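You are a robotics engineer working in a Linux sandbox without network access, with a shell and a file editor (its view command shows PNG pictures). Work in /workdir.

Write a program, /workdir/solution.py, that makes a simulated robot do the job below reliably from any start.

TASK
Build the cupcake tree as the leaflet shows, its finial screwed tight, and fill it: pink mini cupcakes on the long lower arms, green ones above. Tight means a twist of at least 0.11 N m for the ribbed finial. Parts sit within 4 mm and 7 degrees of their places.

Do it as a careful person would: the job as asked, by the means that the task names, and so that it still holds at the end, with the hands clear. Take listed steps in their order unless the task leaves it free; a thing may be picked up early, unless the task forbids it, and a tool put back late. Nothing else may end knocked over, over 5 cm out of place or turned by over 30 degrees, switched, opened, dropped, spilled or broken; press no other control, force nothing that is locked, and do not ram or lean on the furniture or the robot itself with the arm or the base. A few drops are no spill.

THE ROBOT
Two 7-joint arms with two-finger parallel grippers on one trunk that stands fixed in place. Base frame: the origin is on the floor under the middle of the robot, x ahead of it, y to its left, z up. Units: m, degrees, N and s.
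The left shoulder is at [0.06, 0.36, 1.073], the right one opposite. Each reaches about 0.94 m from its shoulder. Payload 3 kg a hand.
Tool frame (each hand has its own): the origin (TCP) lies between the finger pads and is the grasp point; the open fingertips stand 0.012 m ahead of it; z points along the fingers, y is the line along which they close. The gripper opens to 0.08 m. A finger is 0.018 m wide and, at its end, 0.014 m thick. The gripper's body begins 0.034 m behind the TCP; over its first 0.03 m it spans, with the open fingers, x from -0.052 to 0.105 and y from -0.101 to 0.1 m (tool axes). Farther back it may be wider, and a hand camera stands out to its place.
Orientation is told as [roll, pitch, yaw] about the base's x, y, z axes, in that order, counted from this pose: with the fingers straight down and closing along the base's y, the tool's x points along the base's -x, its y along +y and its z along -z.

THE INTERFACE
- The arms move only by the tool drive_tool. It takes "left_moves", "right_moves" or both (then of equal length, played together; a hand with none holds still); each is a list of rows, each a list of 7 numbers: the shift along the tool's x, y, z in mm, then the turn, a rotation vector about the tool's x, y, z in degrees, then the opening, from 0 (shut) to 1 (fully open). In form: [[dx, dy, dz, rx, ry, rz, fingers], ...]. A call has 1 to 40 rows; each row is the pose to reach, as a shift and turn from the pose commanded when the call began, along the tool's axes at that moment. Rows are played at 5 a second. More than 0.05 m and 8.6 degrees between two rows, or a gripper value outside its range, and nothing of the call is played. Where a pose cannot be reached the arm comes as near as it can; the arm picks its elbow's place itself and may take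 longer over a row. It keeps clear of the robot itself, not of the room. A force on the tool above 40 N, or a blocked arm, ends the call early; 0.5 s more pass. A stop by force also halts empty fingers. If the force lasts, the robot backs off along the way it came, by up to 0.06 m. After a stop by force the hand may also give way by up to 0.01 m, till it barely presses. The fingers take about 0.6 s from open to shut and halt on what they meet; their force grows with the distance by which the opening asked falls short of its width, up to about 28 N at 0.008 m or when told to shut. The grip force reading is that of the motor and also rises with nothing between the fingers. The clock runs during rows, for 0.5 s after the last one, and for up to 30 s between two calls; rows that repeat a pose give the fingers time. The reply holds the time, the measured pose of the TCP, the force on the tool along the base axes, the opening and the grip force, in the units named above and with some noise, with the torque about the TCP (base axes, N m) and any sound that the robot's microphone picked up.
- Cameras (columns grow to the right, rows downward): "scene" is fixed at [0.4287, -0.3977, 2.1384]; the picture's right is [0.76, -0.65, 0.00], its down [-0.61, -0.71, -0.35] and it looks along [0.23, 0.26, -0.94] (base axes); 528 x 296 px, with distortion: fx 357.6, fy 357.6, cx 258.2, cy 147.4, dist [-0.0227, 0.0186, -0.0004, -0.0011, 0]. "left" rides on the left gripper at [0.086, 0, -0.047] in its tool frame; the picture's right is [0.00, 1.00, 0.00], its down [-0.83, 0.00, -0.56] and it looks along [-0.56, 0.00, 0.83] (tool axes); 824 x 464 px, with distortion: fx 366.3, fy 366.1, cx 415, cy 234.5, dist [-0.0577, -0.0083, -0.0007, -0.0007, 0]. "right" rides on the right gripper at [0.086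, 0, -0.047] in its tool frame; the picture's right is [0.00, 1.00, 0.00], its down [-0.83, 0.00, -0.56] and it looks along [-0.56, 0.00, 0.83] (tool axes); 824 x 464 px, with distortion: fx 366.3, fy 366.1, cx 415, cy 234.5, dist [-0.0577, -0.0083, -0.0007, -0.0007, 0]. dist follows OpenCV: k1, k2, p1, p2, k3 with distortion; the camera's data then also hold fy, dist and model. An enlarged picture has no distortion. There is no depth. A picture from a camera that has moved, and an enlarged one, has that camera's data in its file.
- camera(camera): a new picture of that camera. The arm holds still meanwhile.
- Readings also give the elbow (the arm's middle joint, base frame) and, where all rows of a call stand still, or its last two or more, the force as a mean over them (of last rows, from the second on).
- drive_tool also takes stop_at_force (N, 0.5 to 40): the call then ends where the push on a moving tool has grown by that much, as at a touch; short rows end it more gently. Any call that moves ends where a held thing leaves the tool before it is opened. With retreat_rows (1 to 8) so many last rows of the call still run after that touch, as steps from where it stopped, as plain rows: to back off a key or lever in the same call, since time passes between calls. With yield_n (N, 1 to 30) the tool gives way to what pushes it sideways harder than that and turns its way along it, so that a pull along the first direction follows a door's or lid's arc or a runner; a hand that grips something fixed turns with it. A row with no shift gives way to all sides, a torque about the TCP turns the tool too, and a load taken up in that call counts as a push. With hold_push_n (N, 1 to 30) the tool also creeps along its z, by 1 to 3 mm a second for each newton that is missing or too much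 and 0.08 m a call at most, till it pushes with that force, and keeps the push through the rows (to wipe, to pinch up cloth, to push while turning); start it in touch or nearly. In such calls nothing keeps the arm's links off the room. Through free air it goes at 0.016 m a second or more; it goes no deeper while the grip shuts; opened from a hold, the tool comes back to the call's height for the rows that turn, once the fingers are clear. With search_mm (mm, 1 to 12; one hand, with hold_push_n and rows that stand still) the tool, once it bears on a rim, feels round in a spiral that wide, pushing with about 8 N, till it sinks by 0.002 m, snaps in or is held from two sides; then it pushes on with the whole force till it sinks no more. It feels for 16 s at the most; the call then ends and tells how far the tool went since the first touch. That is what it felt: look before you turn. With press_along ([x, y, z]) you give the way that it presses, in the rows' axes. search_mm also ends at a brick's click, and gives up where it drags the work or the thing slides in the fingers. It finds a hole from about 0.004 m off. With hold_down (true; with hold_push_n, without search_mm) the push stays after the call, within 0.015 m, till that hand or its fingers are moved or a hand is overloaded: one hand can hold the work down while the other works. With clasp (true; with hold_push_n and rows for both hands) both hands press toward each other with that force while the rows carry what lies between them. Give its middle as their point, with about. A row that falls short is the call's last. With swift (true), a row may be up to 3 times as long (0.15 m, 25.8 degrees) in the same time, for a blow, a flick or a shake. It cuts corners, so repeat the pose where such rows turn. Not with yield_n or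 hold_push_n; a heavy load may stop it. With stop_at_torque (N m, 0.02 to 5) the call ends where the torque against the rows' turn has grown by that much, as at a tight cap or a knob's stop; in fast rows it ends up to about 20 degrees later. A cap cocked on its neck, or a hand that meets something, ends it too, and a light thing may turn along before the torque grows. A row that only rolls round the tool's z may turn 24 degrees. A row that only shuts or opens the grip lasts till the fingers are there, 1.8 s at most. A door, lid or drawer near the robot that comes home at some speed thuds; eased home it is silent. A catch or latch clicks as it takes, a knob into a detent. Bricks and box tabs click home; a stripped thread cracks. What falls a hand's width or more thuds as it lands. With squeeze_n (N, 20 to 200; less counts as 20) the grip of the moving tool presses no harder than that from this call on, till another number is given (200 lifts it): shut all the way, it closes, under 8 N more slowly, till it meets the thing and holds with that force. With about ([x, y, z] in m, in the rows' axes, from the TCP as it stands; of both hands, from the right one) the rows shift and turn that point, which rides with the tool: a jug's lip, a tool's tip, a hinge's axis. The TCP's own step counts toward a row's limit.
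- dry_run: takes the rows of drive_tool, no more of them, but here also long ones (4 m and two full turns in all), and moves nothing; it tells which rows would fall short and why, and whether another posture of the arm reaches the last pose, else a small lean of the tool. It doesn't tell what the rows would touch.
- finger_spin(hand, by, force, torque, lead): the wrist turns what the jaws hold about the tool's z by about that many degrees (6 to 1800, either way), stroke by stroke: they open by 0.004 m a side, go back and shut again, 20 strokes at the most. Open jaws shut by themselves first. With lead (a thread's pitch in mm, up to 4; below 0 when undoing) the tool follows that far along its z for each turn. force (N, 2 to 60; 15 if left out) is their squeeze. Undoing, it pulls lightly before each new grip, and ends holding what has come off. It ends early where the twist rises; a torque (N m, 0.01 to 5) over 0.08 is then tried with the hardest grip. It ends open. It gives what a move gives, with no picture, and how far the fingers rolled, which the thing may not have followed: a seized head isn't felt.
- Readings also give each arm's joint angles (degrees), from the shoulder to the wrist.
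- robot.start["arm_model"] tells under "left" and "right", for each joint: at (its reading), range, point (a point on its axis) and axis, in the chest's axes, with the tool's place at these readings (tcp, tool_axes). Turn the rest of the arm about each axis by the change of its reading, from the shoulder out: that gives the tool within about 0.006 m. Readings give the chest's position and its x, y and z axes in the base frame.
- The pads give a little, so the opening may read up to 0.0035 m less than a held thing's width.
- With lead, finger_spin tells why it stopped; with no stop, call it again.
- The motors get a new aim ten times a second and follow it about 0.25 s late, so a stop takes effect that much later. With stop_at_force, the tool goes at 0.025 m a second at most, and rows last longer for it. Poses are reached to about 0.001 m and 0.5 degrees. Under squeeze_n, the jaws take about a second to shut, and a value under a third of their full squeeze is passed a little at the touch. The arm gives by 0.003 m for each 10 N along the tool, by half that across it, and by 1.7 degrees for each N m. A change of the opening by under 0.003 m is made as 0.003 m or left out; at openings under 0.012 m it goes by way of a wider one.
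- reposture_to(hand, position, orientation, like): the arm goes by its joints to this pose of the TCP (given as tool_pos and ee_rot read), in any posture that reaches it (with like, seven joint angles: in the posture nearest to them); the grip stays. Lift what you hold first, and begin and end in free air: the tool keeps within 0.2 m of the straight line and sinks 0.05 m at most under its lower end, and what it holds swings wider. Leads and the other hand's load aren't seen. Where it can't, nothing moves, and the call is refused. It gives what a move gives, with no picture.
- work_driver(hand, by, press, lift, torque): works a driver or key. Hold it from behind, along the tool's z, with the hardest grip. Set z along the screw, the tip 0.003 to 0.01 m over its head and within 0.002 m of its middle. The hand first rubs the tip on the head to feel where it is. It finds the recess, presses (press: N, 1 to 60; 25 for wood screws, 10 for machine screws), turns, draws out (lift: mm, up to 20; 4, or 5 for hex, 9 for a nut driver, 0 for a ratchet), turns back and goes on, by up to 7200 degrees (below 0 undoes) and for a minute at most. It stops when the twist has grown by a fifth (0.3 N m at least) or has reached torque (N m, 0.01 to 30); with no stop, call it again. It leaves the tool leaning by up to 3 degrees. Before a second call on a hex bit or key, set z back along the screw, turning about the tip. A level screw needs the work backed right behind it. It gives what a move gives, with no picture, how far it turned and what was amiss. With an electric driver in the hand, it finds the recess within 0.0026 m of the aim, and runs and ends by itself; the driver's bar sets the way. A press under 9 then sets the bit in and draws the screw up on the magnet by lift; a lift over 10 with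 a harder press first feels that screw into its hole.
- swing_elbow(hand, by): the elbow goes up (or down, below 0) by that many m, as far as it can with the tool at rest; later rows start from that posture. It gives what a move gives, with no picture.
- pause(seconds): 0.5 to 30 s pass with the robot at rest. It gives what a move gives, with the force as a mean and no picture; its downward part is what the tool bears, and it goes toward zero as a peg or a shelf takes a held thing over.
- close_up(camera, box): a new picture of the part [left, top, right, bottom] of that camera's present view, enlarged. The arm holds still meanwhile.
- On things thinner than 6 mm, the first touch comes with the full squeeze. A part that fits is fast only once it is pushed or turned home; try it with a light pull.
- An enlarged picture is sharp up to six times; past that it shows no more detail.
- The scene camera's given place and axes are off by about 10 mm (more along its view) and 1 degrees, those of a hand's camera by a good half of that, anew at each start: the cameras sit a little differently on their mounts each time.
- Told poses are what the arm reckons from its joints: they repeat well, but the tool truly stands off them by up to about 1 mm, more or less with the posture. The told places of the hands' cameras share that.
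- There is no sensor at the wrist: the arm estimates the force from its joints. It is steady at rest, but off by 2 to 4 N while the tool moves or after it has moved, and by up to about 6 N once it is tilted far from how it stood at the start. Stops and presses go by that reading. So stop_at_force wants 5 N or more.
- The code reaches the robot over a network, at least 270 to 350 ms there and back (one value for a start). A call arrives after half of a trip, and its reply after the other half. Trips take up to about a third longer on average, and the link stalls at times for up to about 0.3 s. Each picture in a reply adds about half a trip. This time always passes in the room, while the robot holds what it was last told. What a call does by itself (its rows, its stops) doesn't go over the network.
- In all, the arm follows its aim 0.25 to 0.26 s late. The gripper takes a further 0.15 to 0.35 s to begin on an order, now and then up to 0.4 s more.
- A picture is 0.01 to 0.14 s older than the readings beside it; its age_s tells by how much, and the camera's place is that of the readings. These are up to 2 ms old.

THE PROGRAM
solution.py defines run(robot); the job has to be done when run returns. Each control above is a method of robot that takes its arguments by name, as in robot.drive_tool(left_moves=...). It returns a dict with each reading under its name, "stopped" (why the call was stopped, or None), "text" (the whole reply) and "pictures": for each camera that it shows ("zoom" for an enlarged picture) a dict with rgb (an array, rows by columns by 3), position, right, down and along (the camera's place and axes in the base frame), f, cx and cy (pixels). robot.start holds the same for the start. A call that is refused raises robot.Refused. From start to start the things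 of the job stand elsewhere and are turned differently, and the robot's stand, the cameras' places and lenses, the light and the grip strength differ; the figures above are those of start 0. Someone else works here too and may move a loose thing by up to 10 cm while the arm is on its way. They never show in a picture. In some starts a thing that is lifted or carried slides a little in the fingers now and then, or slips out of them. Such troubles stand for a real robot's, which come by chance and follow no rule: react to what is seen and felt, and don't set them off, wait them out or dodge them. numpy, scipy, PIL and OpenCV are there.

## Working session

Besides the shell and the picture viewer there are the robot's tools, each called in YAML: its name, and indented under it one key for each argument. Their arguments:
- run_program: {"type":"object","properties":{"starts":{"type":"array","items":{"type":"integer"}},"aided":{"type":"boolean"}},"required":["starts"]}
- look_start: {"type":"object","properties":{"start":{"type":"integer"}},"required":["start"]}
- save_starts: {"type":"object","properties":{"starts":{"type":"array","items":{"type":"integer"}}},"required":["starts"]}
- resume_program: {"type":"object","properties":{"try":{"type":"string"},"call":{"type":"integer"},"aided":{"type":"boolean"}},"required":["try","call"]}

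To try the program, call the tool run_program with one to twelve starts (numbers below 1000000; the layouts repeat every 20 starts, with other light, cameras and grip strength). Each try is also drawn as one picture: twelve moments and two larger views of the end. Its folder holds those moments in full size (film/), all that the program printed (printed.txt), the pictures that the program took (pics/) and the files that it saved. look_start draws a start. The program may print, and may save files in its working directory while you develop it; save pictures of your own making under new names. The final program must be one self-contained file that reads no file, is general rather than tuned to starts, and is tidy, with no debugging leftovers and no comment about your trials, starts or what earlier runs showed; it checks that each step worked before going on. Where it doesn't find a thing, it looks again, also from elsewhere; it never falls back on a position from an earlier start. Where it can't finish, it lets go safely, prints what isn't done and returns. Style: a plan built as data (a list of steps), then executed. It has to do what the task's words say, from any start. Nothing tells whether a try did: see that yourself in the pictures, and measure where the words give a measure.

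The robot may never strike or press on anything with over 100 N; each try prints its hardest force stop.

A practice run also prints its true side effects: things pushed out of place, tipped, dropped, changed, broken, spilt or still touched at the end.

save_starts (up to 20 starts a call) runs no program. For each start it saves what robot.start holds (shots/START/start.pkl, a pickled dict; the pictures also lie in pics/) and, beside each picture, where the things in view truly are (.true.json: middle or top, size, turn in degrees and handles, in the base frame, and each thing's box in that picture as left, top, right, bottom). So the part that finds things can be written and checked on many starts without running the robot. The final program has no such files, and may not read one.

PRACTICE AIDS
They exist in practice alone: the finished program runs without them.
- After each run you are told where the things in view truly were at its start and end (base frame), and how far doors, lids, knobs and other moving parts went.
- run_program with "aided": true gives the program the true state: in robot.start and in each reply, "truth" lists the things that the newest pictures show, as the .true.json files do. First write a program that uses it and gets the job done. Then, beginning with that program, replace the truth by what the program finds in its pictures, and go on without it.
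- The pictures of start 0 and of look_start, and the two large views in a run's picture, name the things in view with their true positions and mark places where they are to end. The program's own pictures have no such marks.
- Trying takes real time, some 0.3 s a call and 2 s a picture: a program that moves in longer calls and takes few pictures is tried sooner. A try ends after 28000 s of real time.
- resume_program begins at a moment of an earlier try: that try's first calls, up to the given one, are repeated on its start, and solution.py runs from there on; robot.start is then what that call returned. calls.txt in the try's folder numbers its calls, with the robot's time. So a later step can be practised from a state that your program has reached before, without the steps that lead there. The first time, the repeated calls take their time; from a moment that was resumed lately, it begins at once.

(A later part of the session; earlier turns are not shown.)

View /workdir/pics/m1.png

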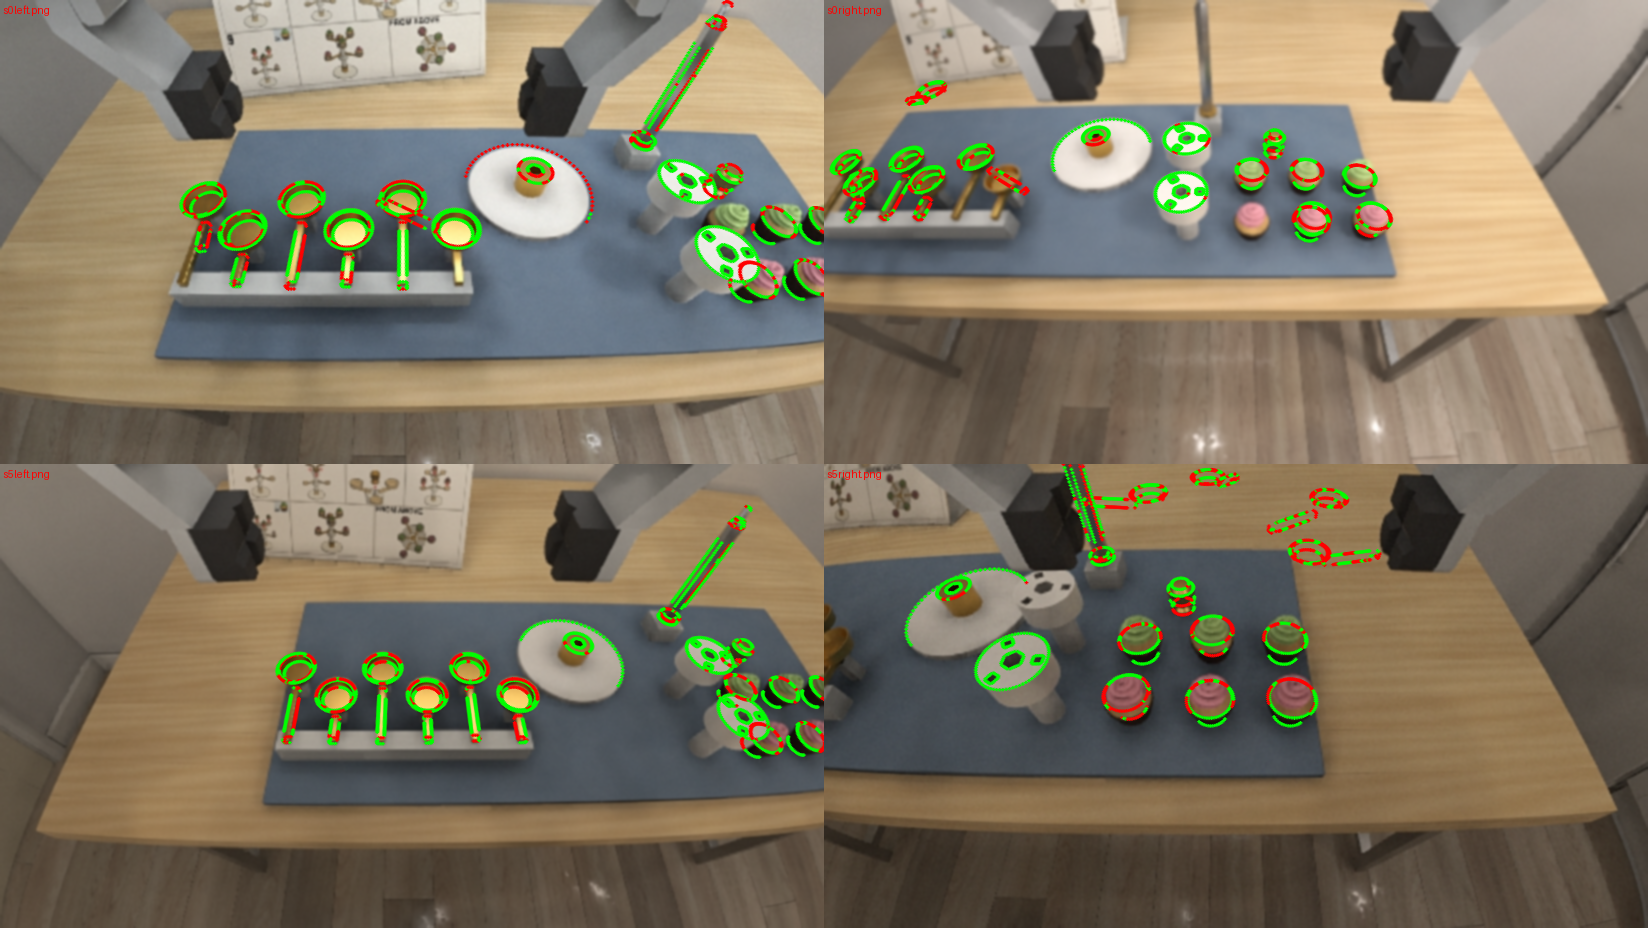

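```bash
cd /workdir; ls; ls src dev; cat src/a_shapes.py
```

```text
dev
pics
runs
shots
solution.py
src
start0
tab.py
dev:
__pycache__
base.py
bot.py
c1.py
c2.py
c3.py
c4.py
col.py
e1.py
geo.py
lib.py
mont.py
t1.py
vis.py

src:
a_shapes.py
b_vision.py
"""Builds the cupcake tree, screws its finial tight and fills it with cupcakes.

Parts are found by fitting their edges and colours to the pictures of the hand cameras, which are
calibrated first. Hands, grips and routes are chosen for reach and clearance. PLAN lists the steps.

Poses are 4x4 matrices in the base frame. A hand's frame has its origin at the TCP, z from the
fingers up to the wrist, y along the jaws' travel and the camera on the side of -x.
"""
from dataclasses import dataclass
from typing import NamedTuple

import cv2
import numpy as np
from numpy.linalg import inv, norm
from scipy.optimize import least_squares
from scipy.spatial import ConvexHull, cKDTree
from scipy.spatial.transform import Rotation

MM, DEGREE = 0.001, np.pi / 180
UP = np.array([0.0, 0.0, 1.0])


class Trouble(Exception):
    """Something did not turn out as planned."""


# ---------------------------------------------------------------- poses

def frame(x=0.0, y=0.0, z=0.0, yaw=0.0, pitch=0.0):
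    c, s, cp, sp = (f(a * DEGREE) for a in (yaw, pitch) for f in (np.cos, np.sin))
    return np.array([[c * cp, -s, c * sp, x], [s * cp, c, s * sp, y], [-sp, 0, cp, z], [0, 0, 0, 1]])


def motion(steps):
    """The poses for rows of a shift and a rotation vector."""
    steps = np.asarray(steps, float)
    poses = np.zeros(steps.shape[:-1] + (4, 4))
    poses[..., :3, :3] = Rotation.from_rotvec(steps[..., 3:]).as_matrix()
    poses[..., :3, 3], poses[..., 3, 3] = steps[..., :3], 1
    return poses


def step_of(pose):
    return np.r_[pose[:3, 3], Rotation.from_matrix(pose[:3, :3]).as_rotvec()]


def spread(x, y, z, roll, pitch, yaw):
    """How far a pose may be off, from mm and degrees."""
    return np.array([x * MM, y * MM, z * MM, roll * DEGREE, pitch * DEGREE, yaw * DEGREE])


def turned(pose, vectors):
    return vectors @ np.swapaxes(pose[..., :3, :3], -1, -2)


def carried(pose, points):
    return turned(pose, points) + pose[..., None, :3, 3] if np.ndim(points) > 1 else (pose @ [*points, 1])[..., :3]


def raised(pose, height):
    return frame(z=height) @ pose


def heading(pose):
    return np.arctan2(-pose[0, 1], pose[1, 1]) / DEGREE


def upright(pose, point=(0, 0, 0)):
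    """The pose stood up straight about a point of it."""
    return frame(*carried(pose, point), yaw=heading(pose)) @ frame(*-np.array(point))


def wrapped(angle, period=360):
    return (angle + period / 2) % period - period / 2


def unit(vectors):
    return vectors / (norm(vectors, axis=-1, keepdims=True) + 1e-12)


# ---------------------------------------------------------------- the kit (shapes are given in mm)

# An edge point is a row: place, tangent, the normals of its two faces, and when it shows.
NEVER, OUTLINE, VALLEY, RIDGE = range(4)


def ring(radius, z, count=12, x=0, phase=0):
    angles = phase * DEGREE + np.linspace(0, 2 * np.pi, count, endpoint=False)
    return np.c_[x + radius * np.cos(angles), radius * np.sin(angles), np.full(count, z)]


def hexagon(width, z):
    return ring(width / np.sqrt(3), z, 6, phase=30)


def edge_rows(places, tangents, normal, other_normal, shows):
    columns = np.broadcast_arrays(places * MM, unit(tangents), unit(normal), unit(other_normal))
    return np.c_[np.hstack(columns), np.full(len(places), shows)]


def lathe(*profile, x=0):
    """The rings of a round body from its profile of (radius, height, shows), from the top down."""
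    rows = []
    for (r0, z0, _), (r, z, shows), (r1, z1, _) in zip(profile, profile[1:], profile[2:]):
        out = ring(1, 0, int(np.clip(3 * r, 16, 72)))
        rows.append(edge_rows(r * out + (x, 0, z), np.cross(UP, out), (z0 - z) * out + (r - r0) * UP,
                              (z - z1) * out + (r1 - r) * UP, shows))
    return np.vstack(rows)


def line(start, end, normal, other_normal, shows, spacing):
    shares = np.linspace(0.15, 0.85, max(3, int(norm(end - start) / spacing)))[:, None]
    return edge_rows(start + shares * (end - start), end - start, normal, other_normal, shows)


def solid(corners, shows, spacing):
    """The edges of the convex body with these corners."""
    hull = ConvexHull(corners)
    normals = hull.equations[:, :3]
    return np.vstack([line(*hull.points[np.delete(hull.simplices[i], k)], normals[i], normals[j], shows, spacing)
                      for i, neighbours in enumerate(hull.neighbors) for k, j in enumerate(neighbours)
                      if i < j and normals[i] @ normals[j] < 0.999])


def block(xs, ys, zs):
    return np.array([(x, y, z) for x in xs for y in ys for z in zs], float)


def hole(corners):
    return np.vstack([line(a, b, UP, UP, RIDGE, 1.6) for a, b in zip(corners, np.roll(corners, 1, axis=0))])


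def grips(point, yaws, pitches):
    return [frame(*np.array(point) * MM, yaw, pitch) for pitch in pitches for yaw in yaws]


@dataclass(eq=False)
class Kind:
    name: str
    edges: np.ndarray
    colours: list       # (colour, whether it is there, points); the first is the one to look for
    mark: tuple         # the point that cameras aim at
    size: float         # the radius of a close-up
    symmetry: float     # the turn after which it fits its seat again
    grips: list         # the hand's poses in the part's frame
    opening: float      # the jaws' width before gripping
    width: float        # and while they hold it
    rest: float = 0.0   # the origin's height over the mat, in the kit
    sunk: float = 0.0   # its lowest point that shows when it stands
    draw: float = 0.01  # the lift that frees it
    soft: bool = False

    def __post_init__(self):
        self.mark = np.array(self.mark) * MM
        self.colours = [(colour, there, np.vstack(points) * MM) for colour, there, *points in self.colours]
        _, chosen = np.unique(np.round(self.edges[:, :3] / 0.007), axis=0, return_index=True)
        self.hull = self.edges[chosen, :3]


AXIS = (0, 0, NEVER)
POCKET_RADIUS, HUB_HEIGHT, CUP_FLOOR = 21, 80, 11.2

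FOOT = Kind(
    "foot",
    np.vstack([lathe((0, 40, NEVER), (19, 40, RIDGE), (19, 10, NEVER), (75, 9, OUTLINE), (75, 0, NEVER), AXIS),
               hole(hexagon(16.6, 40))]),
    [("brass", True, ring(14, 40)), ("pale", True, ring(48, 10, 24), ring(68, 10, 24)),
     ("pale", False, ring(86, 5, 24))],
    mark=(0, 0, 40), size=0.03, symmetry=60, grips=grips((0, 0, 30), range(0, 360, 10), (0, -8, -14)),
    opening=0.06, width=0.037, draw=0.005)

POST = Kind(
    "post",
    np.vstack([solid(np.vstack([hexagon(16, 34), hexagon(16, 185), hexagon(10, 192)]), RIDGE, 5),
               solid(np.vstack([hexagon(16, 0), hexagon(16, 20)]), OUTLINE, 2),
               lathe((0, 34, NEVER), (14, 34, RIDGE), (14, 28, OUTLINE), (0, 28, NEVER)),
               lathe((0, 208, NEVER), (3, 208, OUTLINE), (4, 206.5, OUTLINE), (4, 192, NEVER))]),
    [("brass", True, ring(12, 33)), ("brass", False, ring(22, 30)), ("pale", True, ring(18, 25)),
     ("brass", False, block([0], [0], range(50, 150, 10)))],
    mark=(0, 0, 30), size=0.03, symmetry=60, grips=grips((0, 0, 182), range(30, 390, 60), (0, -8, -15)),
    opening=0.036, width=0.016, rest=0.004, sunk=0.028, draw=0.025)

POCKETS = [frame(yaw=yaw) @ frame(x=POCKET_RADIUS) for yaw in (0, 120, 240)]
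HUB = Kind(
    "hub",
    np.vstack([lathe((0, 80, NEVER), (29, 80, RIDGE), (29, 54, NEVER), (13, 40, NEVER), (13, 0, NEVER), AXIS),
               hole(hexagon(16.6, 80))]
              + [hole(carried(pocket, ring(8.4 / np.sqrt(2), 80, 4, phase=45))) for pocket in POCKETS]),
    [("pale", True, ring(14, 80), ring(27, 80)), ("pale", False, ring(38, 80, 24))],
    mark=(0, 0, 80), size=0.036, symmetry=120, grips=grips((0, 0, 79), range(0, 360, 5), (0,)),
    opening=0.074, width=0.0565, draw=0.02)


def arm_kind(name, length, hold, leans):
    """An arm: its origin is where the peg meets the bar, and the cup lies along x."""
    edges = np.vstack([
        lathe((0, CUP_FLOOR, NEVER), (17.5, CUP_FLOOR, VALLEY), (21.5, 20.3, RIDGE), (23.6, 20.3, RIDGE),
              (19.5, 8, NEVER), (0, 8, NEVER), x=length),
        solid(block((-3.8, length - 22), (-3.8, 3.8), (0, 7.8)), OUTLINE, 2),
        solid(block((-3.8, 3.8), (-3.8, 3.8), (-23.8, 0)), OUTLINE, 2)])
    along = range(0, length - 25, 4)
    colours = [("brass", True, ring(8, 15, x=length), ring(19, 19, x=length)),
               ("brass", False, ring(31, 20, x=length, phase=15)), ("brass", True, block(along, [0], [7])),
               ("brass", False, block(along[:3], (-11, 11), [6])), ("brass", False, block((-13, -17, -21), [0], [6]))]
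    ways = grips(hold, [0], leans) + grips(hold, [180], [-lean for lean in leans])
    return Kind(name, edges, colours, mark=(length, 0, 20.3), size=0.035, symmetry=360, grips=ways,
                opening=0.018, width=0.0072, rest=0.03, draw=0.024)


LONG_ARM = arm_kind("long arm", 90, (48, 0, 12.5), (0, 5))
SHORT_ARM = arm_kind("short arm", 50, (13.5, 0, 14.5), (0, -10))

FINIAL = Kind(
    "finial",
    lathe((0, 36.5, NEVER), (10, 36.5, RIDGE), (14.6, 30.5, RIDGE), (14.6, 16, OUTLINE), (9, 12, NEVER),
          (9, 8, NEVER), (13, 4.3, OUTLINE), (13, 0, OUTLINE), AXIS),
    [("brass", True, ring(5, 36), ring(11, 30), ring(9, 16)), ("brass", False, ring(24, 24))],
    mark=(0, 0, 22), size=0.026, symmetry=15, grips=grips((0, 0, 27), range(0, 360, 15), (0,)),
    opening=0.046, width=0.028)


def cupcake_kind(colour):
    edges = lathe((0, 49, NEVER), (4, 49, NEVER), (14, 39, NEVER), (18, 23.5, NEVER), (21, 23.5, RIDGE),
                  (22.2, 22.3, OUTLINE), (16, 0, OUTLINE), AXIS)
    colours = [(colour, True, ring(5, 42), ring(13, 31)), (colour, False, ring(26, 30))]
    return Kind(colour + " cupcake", edges, colours, mark=(0, 0, 24), size=0.032, symmetry=5,
                grips=grips((0, 0, 24.5), range(0, 360, 5), (0, 8, -8, 15)), opening=0.056, width=0.041, soft=True)


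PINK, GREEN = cupcake_kind("pink"), cupcake_kind("green")


class Step(NamedTuple):
    """Parts of one kind go onto the parts that an earlier step has placed."""
    name: str
    kind: Kind
    base: str           # the earlier step
    seats: list         # the parts' poses in the frame of each base
    depth: float        # the way down from the first touch to the seat
    slide: float = 0.0  # the last of that way, which the part slides down by itself
    screw: bool = False


POCKET_SEATS = [frame(yaw=yaw) @ frame(POCKET_RADIUS * MM, 0, HUB_HEIGHT * MM) for yaw in (0, 120, 240)]
PLAN = [
    Step("foot", FOOT, None, [frame()], depth=0.002),
    Step("post", POST, "foot", [frame(z=0.012)], depth=0.028),
    Step("lower hub", HUB, "post", [frame(z=0.034)], depth=0.174, slide=0.067),
    Step("long arms", LONG_ARM, "lower hub", POCKET_SEATS, depth=0.024),
    Step("upper hub", HUB, "lower hub", [frame(z=HUB_HEIGHT * MM, yaw=60)], depth=0.094),
    Step("short arms", SHORT_ARM, "upper hub", POCKET_SEATS, depth=0.024),
    Step("finial", FINIAL, "upper hub", [frame(z=HUB_HEIGHT * MM)], depth=0.014, screw=True),
    Step("pink cupcakes", PINK, "long arms", [frame(0.09, 0, CUP_FLOOR * MM)], depth=0.01),
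    Step("green cupcakes", GREEN, "short arms", [frame(0.05, 0, CUP_FLOOR * MM)], depth=0.01),
]
KIT = {FOOT: 1, HUB: 2, PINK: 3, GREEN: 3, LONG_ARM: 3, SHORT_ARM: 3, POST: 1, FINIAL: 1}
THREAD_PITCH_MM, FINIAL_TORQUE = 1.25, 0.18


@dataclass(eq=False)
class Part:
    kind: Kind
    pose: np.ndarray
    seat: tuple = None   # (the step's name, the seat's number) once it is on the tree
    seen_by: str = None  # the hand that measured it last

    @property
    def mark(self):
        return carried(self.pose, self.kind.mark)
```

```bash
cd /workdir; cat src/b_vision.py; cat dev/lib.py; cat dev/t1.py
```

```text
# ---------------------------------------------------------------- pictures

# Colours as (log red/green, log blue/green), counted from white.
MAT_TINT = np.array([-0.15, 0.16])
PALETTE = [("mat", *MAT_TINT), ("pale", 0.0, 0.0), ("pale", 0.07, -0.12), ("pink", 0.38, 0.11),
           ("green", -0.2, -0.46), ("wood", 0.19, -0.39), ("paper", 0.32, -0.17), ("brass", 0.22, -0.62),
           ("brass", 0.05, -0.55), ("brass", 0.0, -0.33), ("brass", 0.4, -1.0)]


def tints(image):
    logs = np.log(image + 2)
    return logs[..., [0, 2]] - logs[..., [1]]


def white_of(picture):
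    """The camera's colour cast, from the mat as the bluest thing in view."""
    tint = tints(cv2.blur(picture["rgb"].astype(np.float32), (7, 7))).reshape(-1, 2)
    blueness = tint[:, 1] - tint[:, 0]
    return np.median(tint[blueness > np.quantile(blueness, 0.97) - 0.1], axis=0) - MAT_TINT


def told_pose(picture):
    pose = np.eye(4)
    pose[:3, :3] = Rotation.from_matrix(np.c_[picture["right"], picture["down"], picture["along"]]).as_matrix()
    pose[:3, 3] = picture["position"]
    return pose


class Lens:
    def __init__(self, picture, pose):
        self.pose = pose
        self.size = np.array(picture["rgb"].shape[1::-1])
        self.focal = np.array([picture["f"], picture.get("fy") or picture["f"]])
        self.middle = np.array([picture["cx"], picture["cy"]])
        self.dist = np.zeros(5) if picture.get("dist") is None else np.array(picture["dist"], float)

    def project(self, points):
        local = (points - self.pose[:3, 3]) @ self.pose[:3, :3]
        x, y = np.moveaxis(local[..., :2] / np.maximum(local[..., 2:], 0.005), -1, 0)
        k1, k2, p1, p2, k3 = self.dist
        r2 = np.minimum(x * x + y * y, 2.5)
        gain = 1 + r2 * (k1 + r2 * (k2 + r2 * k3)) + 2 * (p1 * y + p2 * x)
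        return np.stack([x * gain + p2 * r2, y * gain + p1 * r2], -1) * self.focal + self.middle

    def on_plane(self, pixels, heights):
        flat = (np.asarray(pixels, float) - self.middle) / self.focal
        flat = cv2.undistortPoints(flat[:, None], np.eye(3), self.dist)[:, 0]
        rays = turned(self.pose, np.c_[flat, np.ones(len(flat))])
        return self.pose[:3, 3] + rays * ((heights - self.pose[2, 3]) / np.minimum(rays[:, 2], -0.05))[:, None]

    def inside(self, pixels, border=3):
        return ((pixels > border) & (pixels < self.size - 1 - border)).all(-1)

    def scale(self, point):
        """Pixels to the metre at that point."""
        return self.focal[0] / max(0.02, (point - self.pose[:3, 3]) @ self.pose[:3, 2])


class Fit(NamedTuple):
    pose: np.ndarray
    edges: float    # the share of the edge points in view that lie on an edge of the picture
    colours: float  # how well the colours agree, from 0 to 1

    @property
    def good(self):
        return self.edges > 0.4 and self.colours > 0.45


class View(Lens):
    """A picture in which parts are searched for and measured."""

    def __init__(self, picture, fix, white):
        super().__init__(picture, told_pose(picture) @ fix)
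        self.random = np.random.default_rng(0)
        self.image = cv2.GaussianBlur(picture["rgb"].astype(np.float32), (0, 0), 1.0)
        nearest = cKDTree([entry[1:] for entry in PALETTE]).query(tints(self.image) - white)[1]
        names = np.array([entry[0] for entry in PALETTE])
        self.masks = {name: (names == name)[nearest] for name in names}
        dx, dy = (cv2.Sobel(self.image, -1, *order) / 8 for order in ((1, 0), (0, 1)))
        tensor = np.dstack([(dx * dx).sum(2), (dx * dy).sum(2), (dy * dy).sum(2)])
        self.tensor = tensor / (tensor[..., [0]] + tensor[..., [2]] + 16)

    def at(self, image, pixels):
        columns, rows = np.moveaxis(np.clip(np.round(pixels), 0, self.size - 1).astype(int), -1, 0)
        return image[rows, columns]

    def colour_score(self, kind, poses):
        score = 1.0
        for colour, there, points in kind.colours:
            pixels = self.project(carried(poses, points))
            agree = np.where(self.inside(pixels), self.at(self.masks[colour], pixels) == there, 0.5)
            score = score * (0.03 + 0.97 * agree.mean(-1))
        return score ** (1 / len(kind.colours))

    def showing(self, edges, pose):
        """The edge points that the camera can see."""
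        sight = carried(inv(pose), self.pose[:3, 3]) - edges[:, :3]
        one, other = ((sight * edges[:, k:k + 3]).sum(1) > 0 for k in (6, 9))
        return edges[np.choose(edges[:, 12].astype(int), [one & ~one, one ^ other, one & other, one | other])]

    def trace(self, edges, poses):
        """Where the edge points fall in the picture, and the directions across them."""
        pixels = self.project(carried(poses, edges[:, :3]))
        along = unit(self.project(carried(poses, edges[:, :3] + 1e-4 * edges[:, 3:6])) - pixels)
        return pixels, along[..., ::-1] * (-1, 1)

    def edge_score(self, edges, poses, blur):
        pixels, across = self.trace(edges, poses)
        xx, xy, yy = np.moveaxis(self.at(cv2.GaussianBlur(self.tensor, (0, 0), blur), pixels), -1, 0)
        x, y = np.moveaxis(across, -1, 0)
        strength = (xx - yy) * (x * x - y * y) + 4 * xy * x * y
        return (np.sqrt(np.maximum(strength, 0)) * self.inside(pixels)).mean(-1)

    def nearest_edges(self, pixels, across, reach):
        """The strongest edge within reach across each point, and whether there is one."""
        offsets = np.arange(-reach - 2, reach + 3)
        lines = pixels[:, None] + across[:, None] * offsets[:, None]
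        profile = np.mean([cv2.remap(self.image, (lines + side * across[:, None, ::-1] * (-1, 1)).astype(np.float32),
                                     None, cv2.INTER_LINEAR, borderMode=cv2.BORDER_REPLICATE)
                           for side in (-3, -1.5, 0, 1.5, 3)], axis=0)
        slope = norm(profile[:, 2:] - profile[:, :-2], axis=2) / 2
        before, here, after = slope[:, :-2], slope[:, 1:-1], slope[:, 2:]
        offsets = offsets[2:-2]
        merit = here * (here >= before) * (here >= after) * np.exp(-2 * (offsets / reach) ** 2)
        best = np.arange(len(pixels)), merit.argmax(1)
        finer = 0.5 * (before - after)[best] / np.minimum((before + after - 2 * here)[best], -1e-6)
        found = (merit[best] > 0) & (here[best] > 1.2) & self.inside(pixels)
        return pixels + across * (offsets[best[1]] + np.clip(finer, -1, 1))[:, None], found

    def locate(self, kind, guess, span, pivot=None, edges=None):
        """Fits a part that lies within span of the guess, as counted in the pivot's frame."""
        pivot = guess @ frame(*kind.mark) if pivot is None else pivot
        edges = kind.edges[kind.edges[:, 2] >= kind.sunk - 1e-6] if edges is None else edges

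        def posed(shares):
            return pivot @ motion(shares * span) @ inv(pivot) @ guess

        coarse = self.showing(edges, guess)
        coarse = coarse[self.inside(self.project(carried(guess, coarse[:, :3])), -20)]
        if len(coarse) < 20:
            return Fit(guess, 0.0, 0.0)
        coarse = coarse[self.random.permutation(len(coarse))[:120]]
        blur = 0.16 * span[:3].max() * self.scale(carried(guess, kind.mark))
        trials = self.random.uniform(-1, 1, (1500, 6)) * self.random.uniform(0.2, 1.2, (1500, 1))
        for level in range(6):
            poses = posed(trials)
            scores = self.edge_score(coarse, poses, max(1.0, blur * 0.6 ** level))
            scores *= (0.3 + self.colour_score(kind, poses)) * (1 - 0.02 * (trials ** 2).sum(1))
            best = trials[np.argsort(-scores)[:40]]
            trials = np.r_[best, np.repeat(best, 15, axis=0) + self.random.normal(0, 0.22 * 0.6 ** level, (600, 6))]

        shares = best[0]
        for reach in (7, 4, 3):
            visible = self.showing(edges, posed(shares))
            pixels, across = self.trace(visible, posed(shares))
            targets, found = self.nearest_edges(pixels, across, reach)

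            def misfit(trial):
                return ((self.project(carried(posed(trial), visible[:, :3])) - targets) * across).sum(1)

            def cost(trial):
                errors = misfit(trial)[found] / (reach / 4)
                return np.r_[np.sign(errors) * np.sqrt(np.log1p(errors ** 2)), 3 * trial]

            shares = least_squares(cost, shares, max_nfev=20).x
        tolerance = max(1.0, 0.25 * MM * self.scale(carried(guess, kind.mark)))
        on_edge = (found & (abs(misfit(shares)) < tolerance)).sum() / max(30, self.inside(pixels).sum())
        return Fit(posed(shares), on_edge, self.colour_score(kind, posed(shares)))

    def search(self, kind, count, floor, floor_span, known=()):
        """Fits of up to count parts that stand on the mat where no known part is seen, the best first."""
        colour, _, points = kind.colours[0]
        free = self.masks[colour].astype(np.uint8)
        for part in known:
            outline = np.clip(self.project(carried(part.pose, part.kind.hull)), -2000, 2000).astype(np.int32)
            cv2.fillConvexPoly(free, cv2.convexHull(outline), 0)
        pixels = np.argwhere(free)[:, ::-1]
        if not len(pixels):
            return []
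        number, key = 40000, points[0]
        heights = floor + kind.rest + key[2] + self.random.uniform(-floor_span, floor_span, number)
        steps = np.zeros((number, 6))
        steps[:, :3] = self.on_plane(pixels[self.random.integers(len(pixels), size=number)], heights)
        steps[:, 5] = self.random.uniform(-np.pi, np.pi, number)
        poses = motion(steps) @ frame(*-key)
        scores = self.colour_score(kind, poses)
        span = spread(7, 7, 1 + min(25, floor_span / MM), 0.5, 0.5, 12 if kind.symmetry == 360 else kind.symmetry / 2)
        fits = []
        while scores.max() > 0.55 and len(fits) < count + 3:
            guess = poses[scores.argmax()]
            fits.append(self.locate(kind, guess, span))
            for pose in (guess, fits[-1].pose):
                scores[norm(self.project(carried(poses, kind.mark)) - self.project(carried(pose, kind.mark)), axis=1)
                       < 0.8 * kind.size * self.scale(carried(pose, kind.mark))] = 0
        return sorted((fit for fit in fits if fit.good), key=lambda fit: -fit.edges * fit.colours)[:count]


import sys,glob,pickle,time
def source(parts='abcdef'):
    return ''.join(open(f).read() for f in sorted(glob.glob('/workdir/src/?_*.py')) if f.split('/')[-1][0] in parts)
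exec(compile(source('abcdef'),'solution','exec'))
np.set_printoptions(precision=2,suppress=True,linewidth=170)
def overlay(v,kind,pose,im=None,edges=None):
    im=np.clip(v.image,0,255).astype(np.uint8).copy() if im is None else im
    e=kind.edges[kind.edges[:,2]>=kind.sunk-1e-6] if edges is None else edges
    e=v.showing(e,pose); px,ac=v.trace(e,pose); t,ok=v.nearest_edges(px,ac,3)
    tol=max(1.0,0.25*MM*v.scale(carried(pose,kind.mark)))
    for p,q,o in zip(px,t,ok):
        if abs(p).max()<2000: cv2.circle(im,(int(p[0]*16),int(p[1]*16)),18,(0,255,0) if o and norm(p-q)<tol else (255,0,0),-1,cv2.LINE_AA,4)
    return im
from lib import *
for i in map(int,sys.argv[1:]):
    s=pickle.load(open(f'../shots/{i}/start.pkl','rb'))
    for h in('left','right'):
        p=s['pictures'][h]; t=time.time(); v=View(p,np.eye(4),white_of(p)); known=[]; im=None
        f=v.search(FOOT,1,0.78,0.15); print(i,h,'floor',[(x.pose[:3,3].round(3).tolist(),round(x.edges,2),round(x.colours,2)) for x in f])
        floor=f[0].pose[2,3] if f else 0.75
        for k,n in KIT.items():
            fits=v.search(k,n,floor,0.008,known)
            print('   ',k.name,[(*(x.pose[:3,3]*1000).round().astype(int).tolist(),round(heading(x.pose)),float(round(x.edges,2)),float(round(x.colours,2))) for x in fits])
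            for x in fits: known.append(Part(k,x.pose)); im=overlay(v,k,x.pose,im)
        print(time.time()-t); cv2.imwrite(f'../pics/s{i}{h}.png',im[...,::-1])
```

```bash
cd /workdir; cat dev/bot.py; cat dev/geo.py
```

```text
import sys; sys.path.insert(0,'/workdir/dev')
from vis import *
np.set_printoptions(precision=2,suppress=True,linewidth=160)
MP=np.array([0.0857,0,-0.0476]); a=np.radians(34.21)
MR=np.array([[0,1,0],[-np.cos(a),0,-np.sin(a)],[-np.sin(a),0,np.cos(a)]]).T
class Bot:
    def __init__(s,robot,run='006_start1'):
        s.r=robot; s.last=robot.start; s.n=0
        s.open={h:min(1,robot.start[h+'_gripper_width']/0.08) for h in('left','right')}
        s.aim={h:s.pose(h) for h in s.open}
        s.fix={'left':np.load(f'/workdir/runs/{run}/fixL.npy'),'right':np.load(f'/workdir/runs/{run}/fixR.npy')}
    def pose(s,h): return np.array(s.last[h+'_tool_pos']),rot(*s.last[h+'_ee_rot'])
    def call(s,name,**k):
        r=getattr(s.r,name)(**k); s.n+=1
        if 'left_tool_pos' in r: s.last=r
        return r
    def go(s,h,p=None,R=None,g=None,step=0.04,ang=8.0,hold=0,tag=None,**k):
        p0,Rc=s.aim[h]
        R=Rc if R is None else R; p=p0 if p is None else np.array(p,float)
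        d=Rc.T@(p-p0); w=Rot.from_matrix(Rc.T@R).as_rotvec(degrees=True)
        n=max(1,int(np.ceil(max(np.linalg.norm(d)/step,np.linalg.norm(w)/ang))))
        if g is not None: s.open[h]=g
        rows=[[*map(float,d*1000*i/n),*map(float,w*i/n),float(s.open[h])] for i in range(1,n+1)]; rows+=[rows[-1]]*hold
        r=s.call('drive_tool',**{h+'_moves':rows},**k)
        s.aim[h]=s.pose(h) if r['stopped'] or 'hold_push_n' in k or 'yield_n' in k else (p,R)
        if tag or r['stopped']: s.show(h,tag,p,R)
        return r
    def up(s,h,dz,**k): return s.go(h,s.aim[h][0]+[0,0,dz],**k)
    def show(s,h,tag,p=None,R=None):
        r=s.last; q,Q=s.pose(h)
        extra=[l for l in r['text'].split('\n') if not l.startswith(('left','right','chest','time_s','truth'))]
        print(s.n,tag,r[h+'_tool_pos'],'' if p is None else ((q-p)*1000,Rot.from_matrix(Q@R.T).as_rotvec(degrees=True)),'F',r[h+'_force'],'M',r[h+'_moment'],'w',r[h+'_gripper_width'],r[h+'_gripper_force'],'J',np.round(r[h+'_joint angles']),' | '.join(extra)[:260])
    def settle(s,h,p,R,tol=0.0004,n=4):
        for i in range(n):
            e=np.array(p)-s.pose(h)[0]
            if np.linalg.norm(e[:2])<tol: break
            s.go(h,s.aim[h][0]+e*0.7,hold=1)
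        print('settle',i,(s.pose(h)[0]-p)*1000)
    def pic(s,cam,name=None,box=None):
        r=s.call('camera',camera=cam) if box is None else s.call('close_up',camera=cam,box=[int(b) for b in box])
        p=r['pictures'][cam if box is None else 'zoom']
        if name:
            cv2.imwrite(name+'.png',p['rgb'][...,::-1]); pickle.dump((p,{k:v for k,v in s.last.items() if k!='pictures'}),open(name+'.pkl','wb'))
        return View(p,s.fix.get(cam,np.zeros(6)))
    def zoom(s,cam,X,half,name=None):
        pos,R=s.pose(cam); A=R@MR
        p=dict(rgb=np.zeros((4,4,3)),f=366.3,cx=415,cy=234.5,dist=[-0.0577,-0.0083,0,0,0],position=pos+R@MP,right=A[:,0],down=A[:,1],along=A[:,2])
        v=View(p,s.fix[cam]); u,w_=v.project(X)
        w=min(411,max(70,366*half/np.dot(np.array(X)-v.c,v.R[:,2]))); h=w*464/824
        u=np.clip(u,w,824-w); w_=np.clip(w_,h,464-h)
        return s.pic(cam,name,[u-w,w_-h,u+w,w_+h])
    def truth(s,*names):
        for t in s.last.get('truth',[]) if isinstance(s.last.get('truth'),list) else []:
            if any(n in t['name'] for n in names): print('   ',t['name'],t['centre'],t['yaw'],t['tilt'])
def eye(X,dist,pitch,yaw,off=0):
    R=rot(0,pitch,yaw); a=np.radians(34.21-off)
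    return np.array(X)-dist*R@np.array([-np.sin(a),0,np.cos(a)])-R@MP,R
def toolof(v):
    R=v.R0@MR.T; return v.c0-R@MP,R
boss=join(ring(.019,0),ngon(6,.0166,0))
def meas(v,m,X,yaw):
    sh,sc=shift_search(v,*place(m,X,Rz(yaw)),45); c=v.onplane(v.project(X)+sh,X[2])[0]
    x,r=fit([v],lambda x,i,v:place(m,x[:3],Rot.from_rotvec([*x[4:6],0]).as_matrix()@Rz(x[3])),[*c,yaw,0,0],(16,8,4,3))
    print('meas',x[:3]*1000,x[3],np.degrees(x[4:]),np.median(abs(r)),len(r)); return x[:3],x[3]
import numpy as np, itertools, time
from scipy.spatial.transform import Rotation as Rot
from vis import ring,seg,join,ngon
def frame(pos=(0,0,0),yaw=0,pitch=0,roll=0):
    T=np.eye(4); T[:3,3]=pos
    a,b=np.radians(yaw),np.radians(pitch); c,s,C,S=np.cos(a),np.sin(a),np.cos(b),np.sin(b)
    T[:3,:3]=[[c*C,-s,c*S],[s*C,c,s*S],[-S,0,C]]; return T
def apply(T,P): return P@T[:3,:3].T+T[:3,3]
def rings(*L): return np.vstack([ring(r,z,n=max(6,int(r*900)))[0] for r,z in L])
def armpts(L): return np.vstack([rings((.0236,.0203),(.0195,.008))+[L,0,0],seg((-.004,0,.008),(L,0,.008),12,0)[0]])
HULL=dict(foot=rings((.075,.01),(.019,.04)),post=rings(*[(.009,z) for z in np.arange(.03,.19,.012)],(.014,.034),(.004,.208)),
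 hub=rings((.029,.08),(.029,.054),(.013,.03)),long=armpts(.09),short=armpts(.05),finial=rings((.015,.03),(.015,.016),(.01,.0365)),cake=rings((.0227,.022),(.015,.037),(.004,.049)))
def boxes(w):
    w/=2
    B=[(-.028,-.103,.034,.028,.103,.135),(.028,-.02,.045,.054,.02,.09),(-.118,-.02,.044,-.028,.02,.09),(-.048,-.048,.1,.048,.048,.3)]
    for a in [(-.009,w,-.012,.009,w+.014,.012),(-.011,w+.006,.018,.011,w+.027,.034)]:
        B+=[a,(a[0],-a[4],a[2],a[3],-a[1],a[5])]
    B=np.array(B); return (B[:,:3]+B[:,3:])/2,(B[:,3:]-B[:,:3])/2
BONUS=np.array([0,0,0,0,.008,.008,.008,.008])
def clearance(T,w,P):
    Q=(P-T[:3,3])@T[:3,:3]; Q=Q[(Q[:,2]>-.04)&(Q[:,0]**2+Q[:,1]**2<.15**2)]
    if not len(Q): return 1
    c,h=boxes(w); d=np.abs(Q[:,None]-c)-h
    return ((np.linalg.norm(np.maximum(d,0),axis=2)+np.minimum(d.max(2),0)).min(0)+BONUS).min()
SH={'left':np.array([.06,.36,1.073]),'right':np.array([.06,-.36,1.073])}
def reach(h,T):
    d=T[:3,3]+.207*T[:3,2]-SH[h]; u=np.array([d[0],d[1],0]); u-=T[:3,2]*(u@T[:3,2]); u/=np.linalg.norm(u)
    return .719-np.linalg.norm(d-.088*u)
def j7(h,T):
    d=T[:3,3]-SH[h]; a=np.degrees(np.arctan2(-T[0,1],T[1,1])-np.arctan2(d[1],d[0]))*(1 if h=='left' else -1)
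    return (a+45+180)%360-180-45
def margin(h,T,w,P,lift,cap=.014):
    U=T.copy(); U[2,3]+=lift
    m=min(cap,reach(h,T),reach(h,U),(164-8-abs(j7(h,T)+45))/1000)
    if m<-.005: return m
    return min(m,clearance(T,w,P),clearance(U,w,P))
def grips(kind):
    if kind in('long','short'):
        x,z=(.048,.012) if kind=='long' else (.0135,.014)
        for side in (180,0):
            for lean in ((0,-10,-15,5) if kind=='long' else (0,-10,-15)):
                yield frame((x,0,z),side,lean if side==0 else -lean),.017,(side,lean)
    if kind=='cake':
        for p in(0,-8,8,-15,15,22):
            for y in range(0,360,5): yield frame((0,0,.024),y,p),.056,(y,p)
    if kind=='hub':
        for y in range(0,360,5): yield frame((0,0,.076),y,0),.08,(y,0)
    if kind=='finial':
        for y in range(0,360,15): yield frame((0,0,.026),y,0),.05,(y,0)
import sys
RELAY=len(sys.argv)>1
SYM=dict(long=360,short=360,cake=5,hub=120,finial=15)
def cloud(W): return np.vstack([apply(T,HULL[k]) for k,T in W.values()])
def choose(W,name,goal,hands=('left','right')):
    kind,T=W[name]; P0=cloud(W); P1=cloud({**W,name:(kind,goal)}); best=(-1,None); cache={}
    for h in hands:
        for G,w,tag in grips(kind):
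            pen=abs(tag[1])*.0001
            a=margin(h,T@G,w,P0,.04)
            if RELAY and kind=='cake': a=.009
            if a-pen<=best[0]: continue
            for s in range(0,360,SYM[kind]):
                key=(h,(tag[0]+s)%360,tag[1])
                if key not in cache: cache[key]=margin(h,goal@frame(yaw=s)@G,w,P1,.035)
                m=min(a,cache[key])-pen
                if m>best[0]: best=(m,(h,tag,s,round(a*1000,1),round(cache[key]*1000,1)))
    return best
def world():
    W={}
    for i,y in enumerate((.106,.214,.322)): W[f'long{i}']=('long',frame((.655,y,.781)))
    for i,y in enumerate((.052,.16,.268)): W[f'short{i}']=('short',frame((.655,y,.781)))
    for i,y in enumerate((-.272,-.347,-.422)): W[f'pink{i}']=('cake',frame((.655,y,.75))); W[f'green{i}']=('cake',frame((.73,y,.75)))
    W['hub1']=('hub',frame((.743,-.19,.75),30)); W['finial']=('finial',frame((.8,-.31,.75)))
    return W
def evaluate(x,y,phi,show=False,floor=-1):
    W=world(); F=frame((x,y,.75),phi); W['foot']=('foot',F); W['post']=('post',F@frame((0,0,.012))); W['hub0']=('hub',F@frame((0,0,.046)))
    worst=[1]
    def do(names,goals):
        names=list(names); opts=[(choose(W,n,g),n,i) for i,g in enumerate(goals) for n in names] if names[0][0] in'ls' else None
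        if opts:
            M={(n,i):r for r,n,i in opts}
            perm=max(itertools.permutations(names),key=lambda p:sorted(M[n,i][0] for i,n in enumerate(p)))
        else: perm=names
        for i,n in enumerate(perm):
            r=M[n,i] if opts else choose(W,n,goals[i],('right','left') if RELAY and n[0]=='p' else ('right',))
            W[n]=(W[n][0],goals[i]); worst.append(r[0])
            if show: print('  ',n,np.round(goals[i][:3,3],3),round(r[0]*1000,1),r[1])
            if r[0]<floor: return False
        return True
    lo=[F@frame(yaw=a)@frame((.021,0,.126)) for a in(0,120,240)]; hi=[F@frame(yaw=a)@frame((.021,0,.206)) for a in(60,180,300)]
    ok=do([f'long{i}' for i in range(3)],lo) and do(['hub1'],[F@frame((0,0,.126),60)]) and do([f'short{i}' for i in range(3)],hi) and do(['finial'],[F@frame((0,0,.206))]) \
      and do([f'pink{i}' for i in range(3)],[g@frame((.09,0,.0112)) for g in lo]) and do([f'green{i}' for i in range(3)],[g@frame((.05,0,.0112)) for g in hi])
    return min(worst)
if __name__=='__main__':
    for x in np.arange(.72,.771,.01):
        for y in np.arange(-.09,-.039,.01):
            row=[evaluate(x,y,p,floor=0.002) for p in range(65,106,5)]
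            if max(row)>0.002: print(round(x,3),round(y,3),'d=%d'%(np.hypot(x-.795,y+.05)*1000),np.round(np.array(row)*1000).astype(int),flush=True)
```

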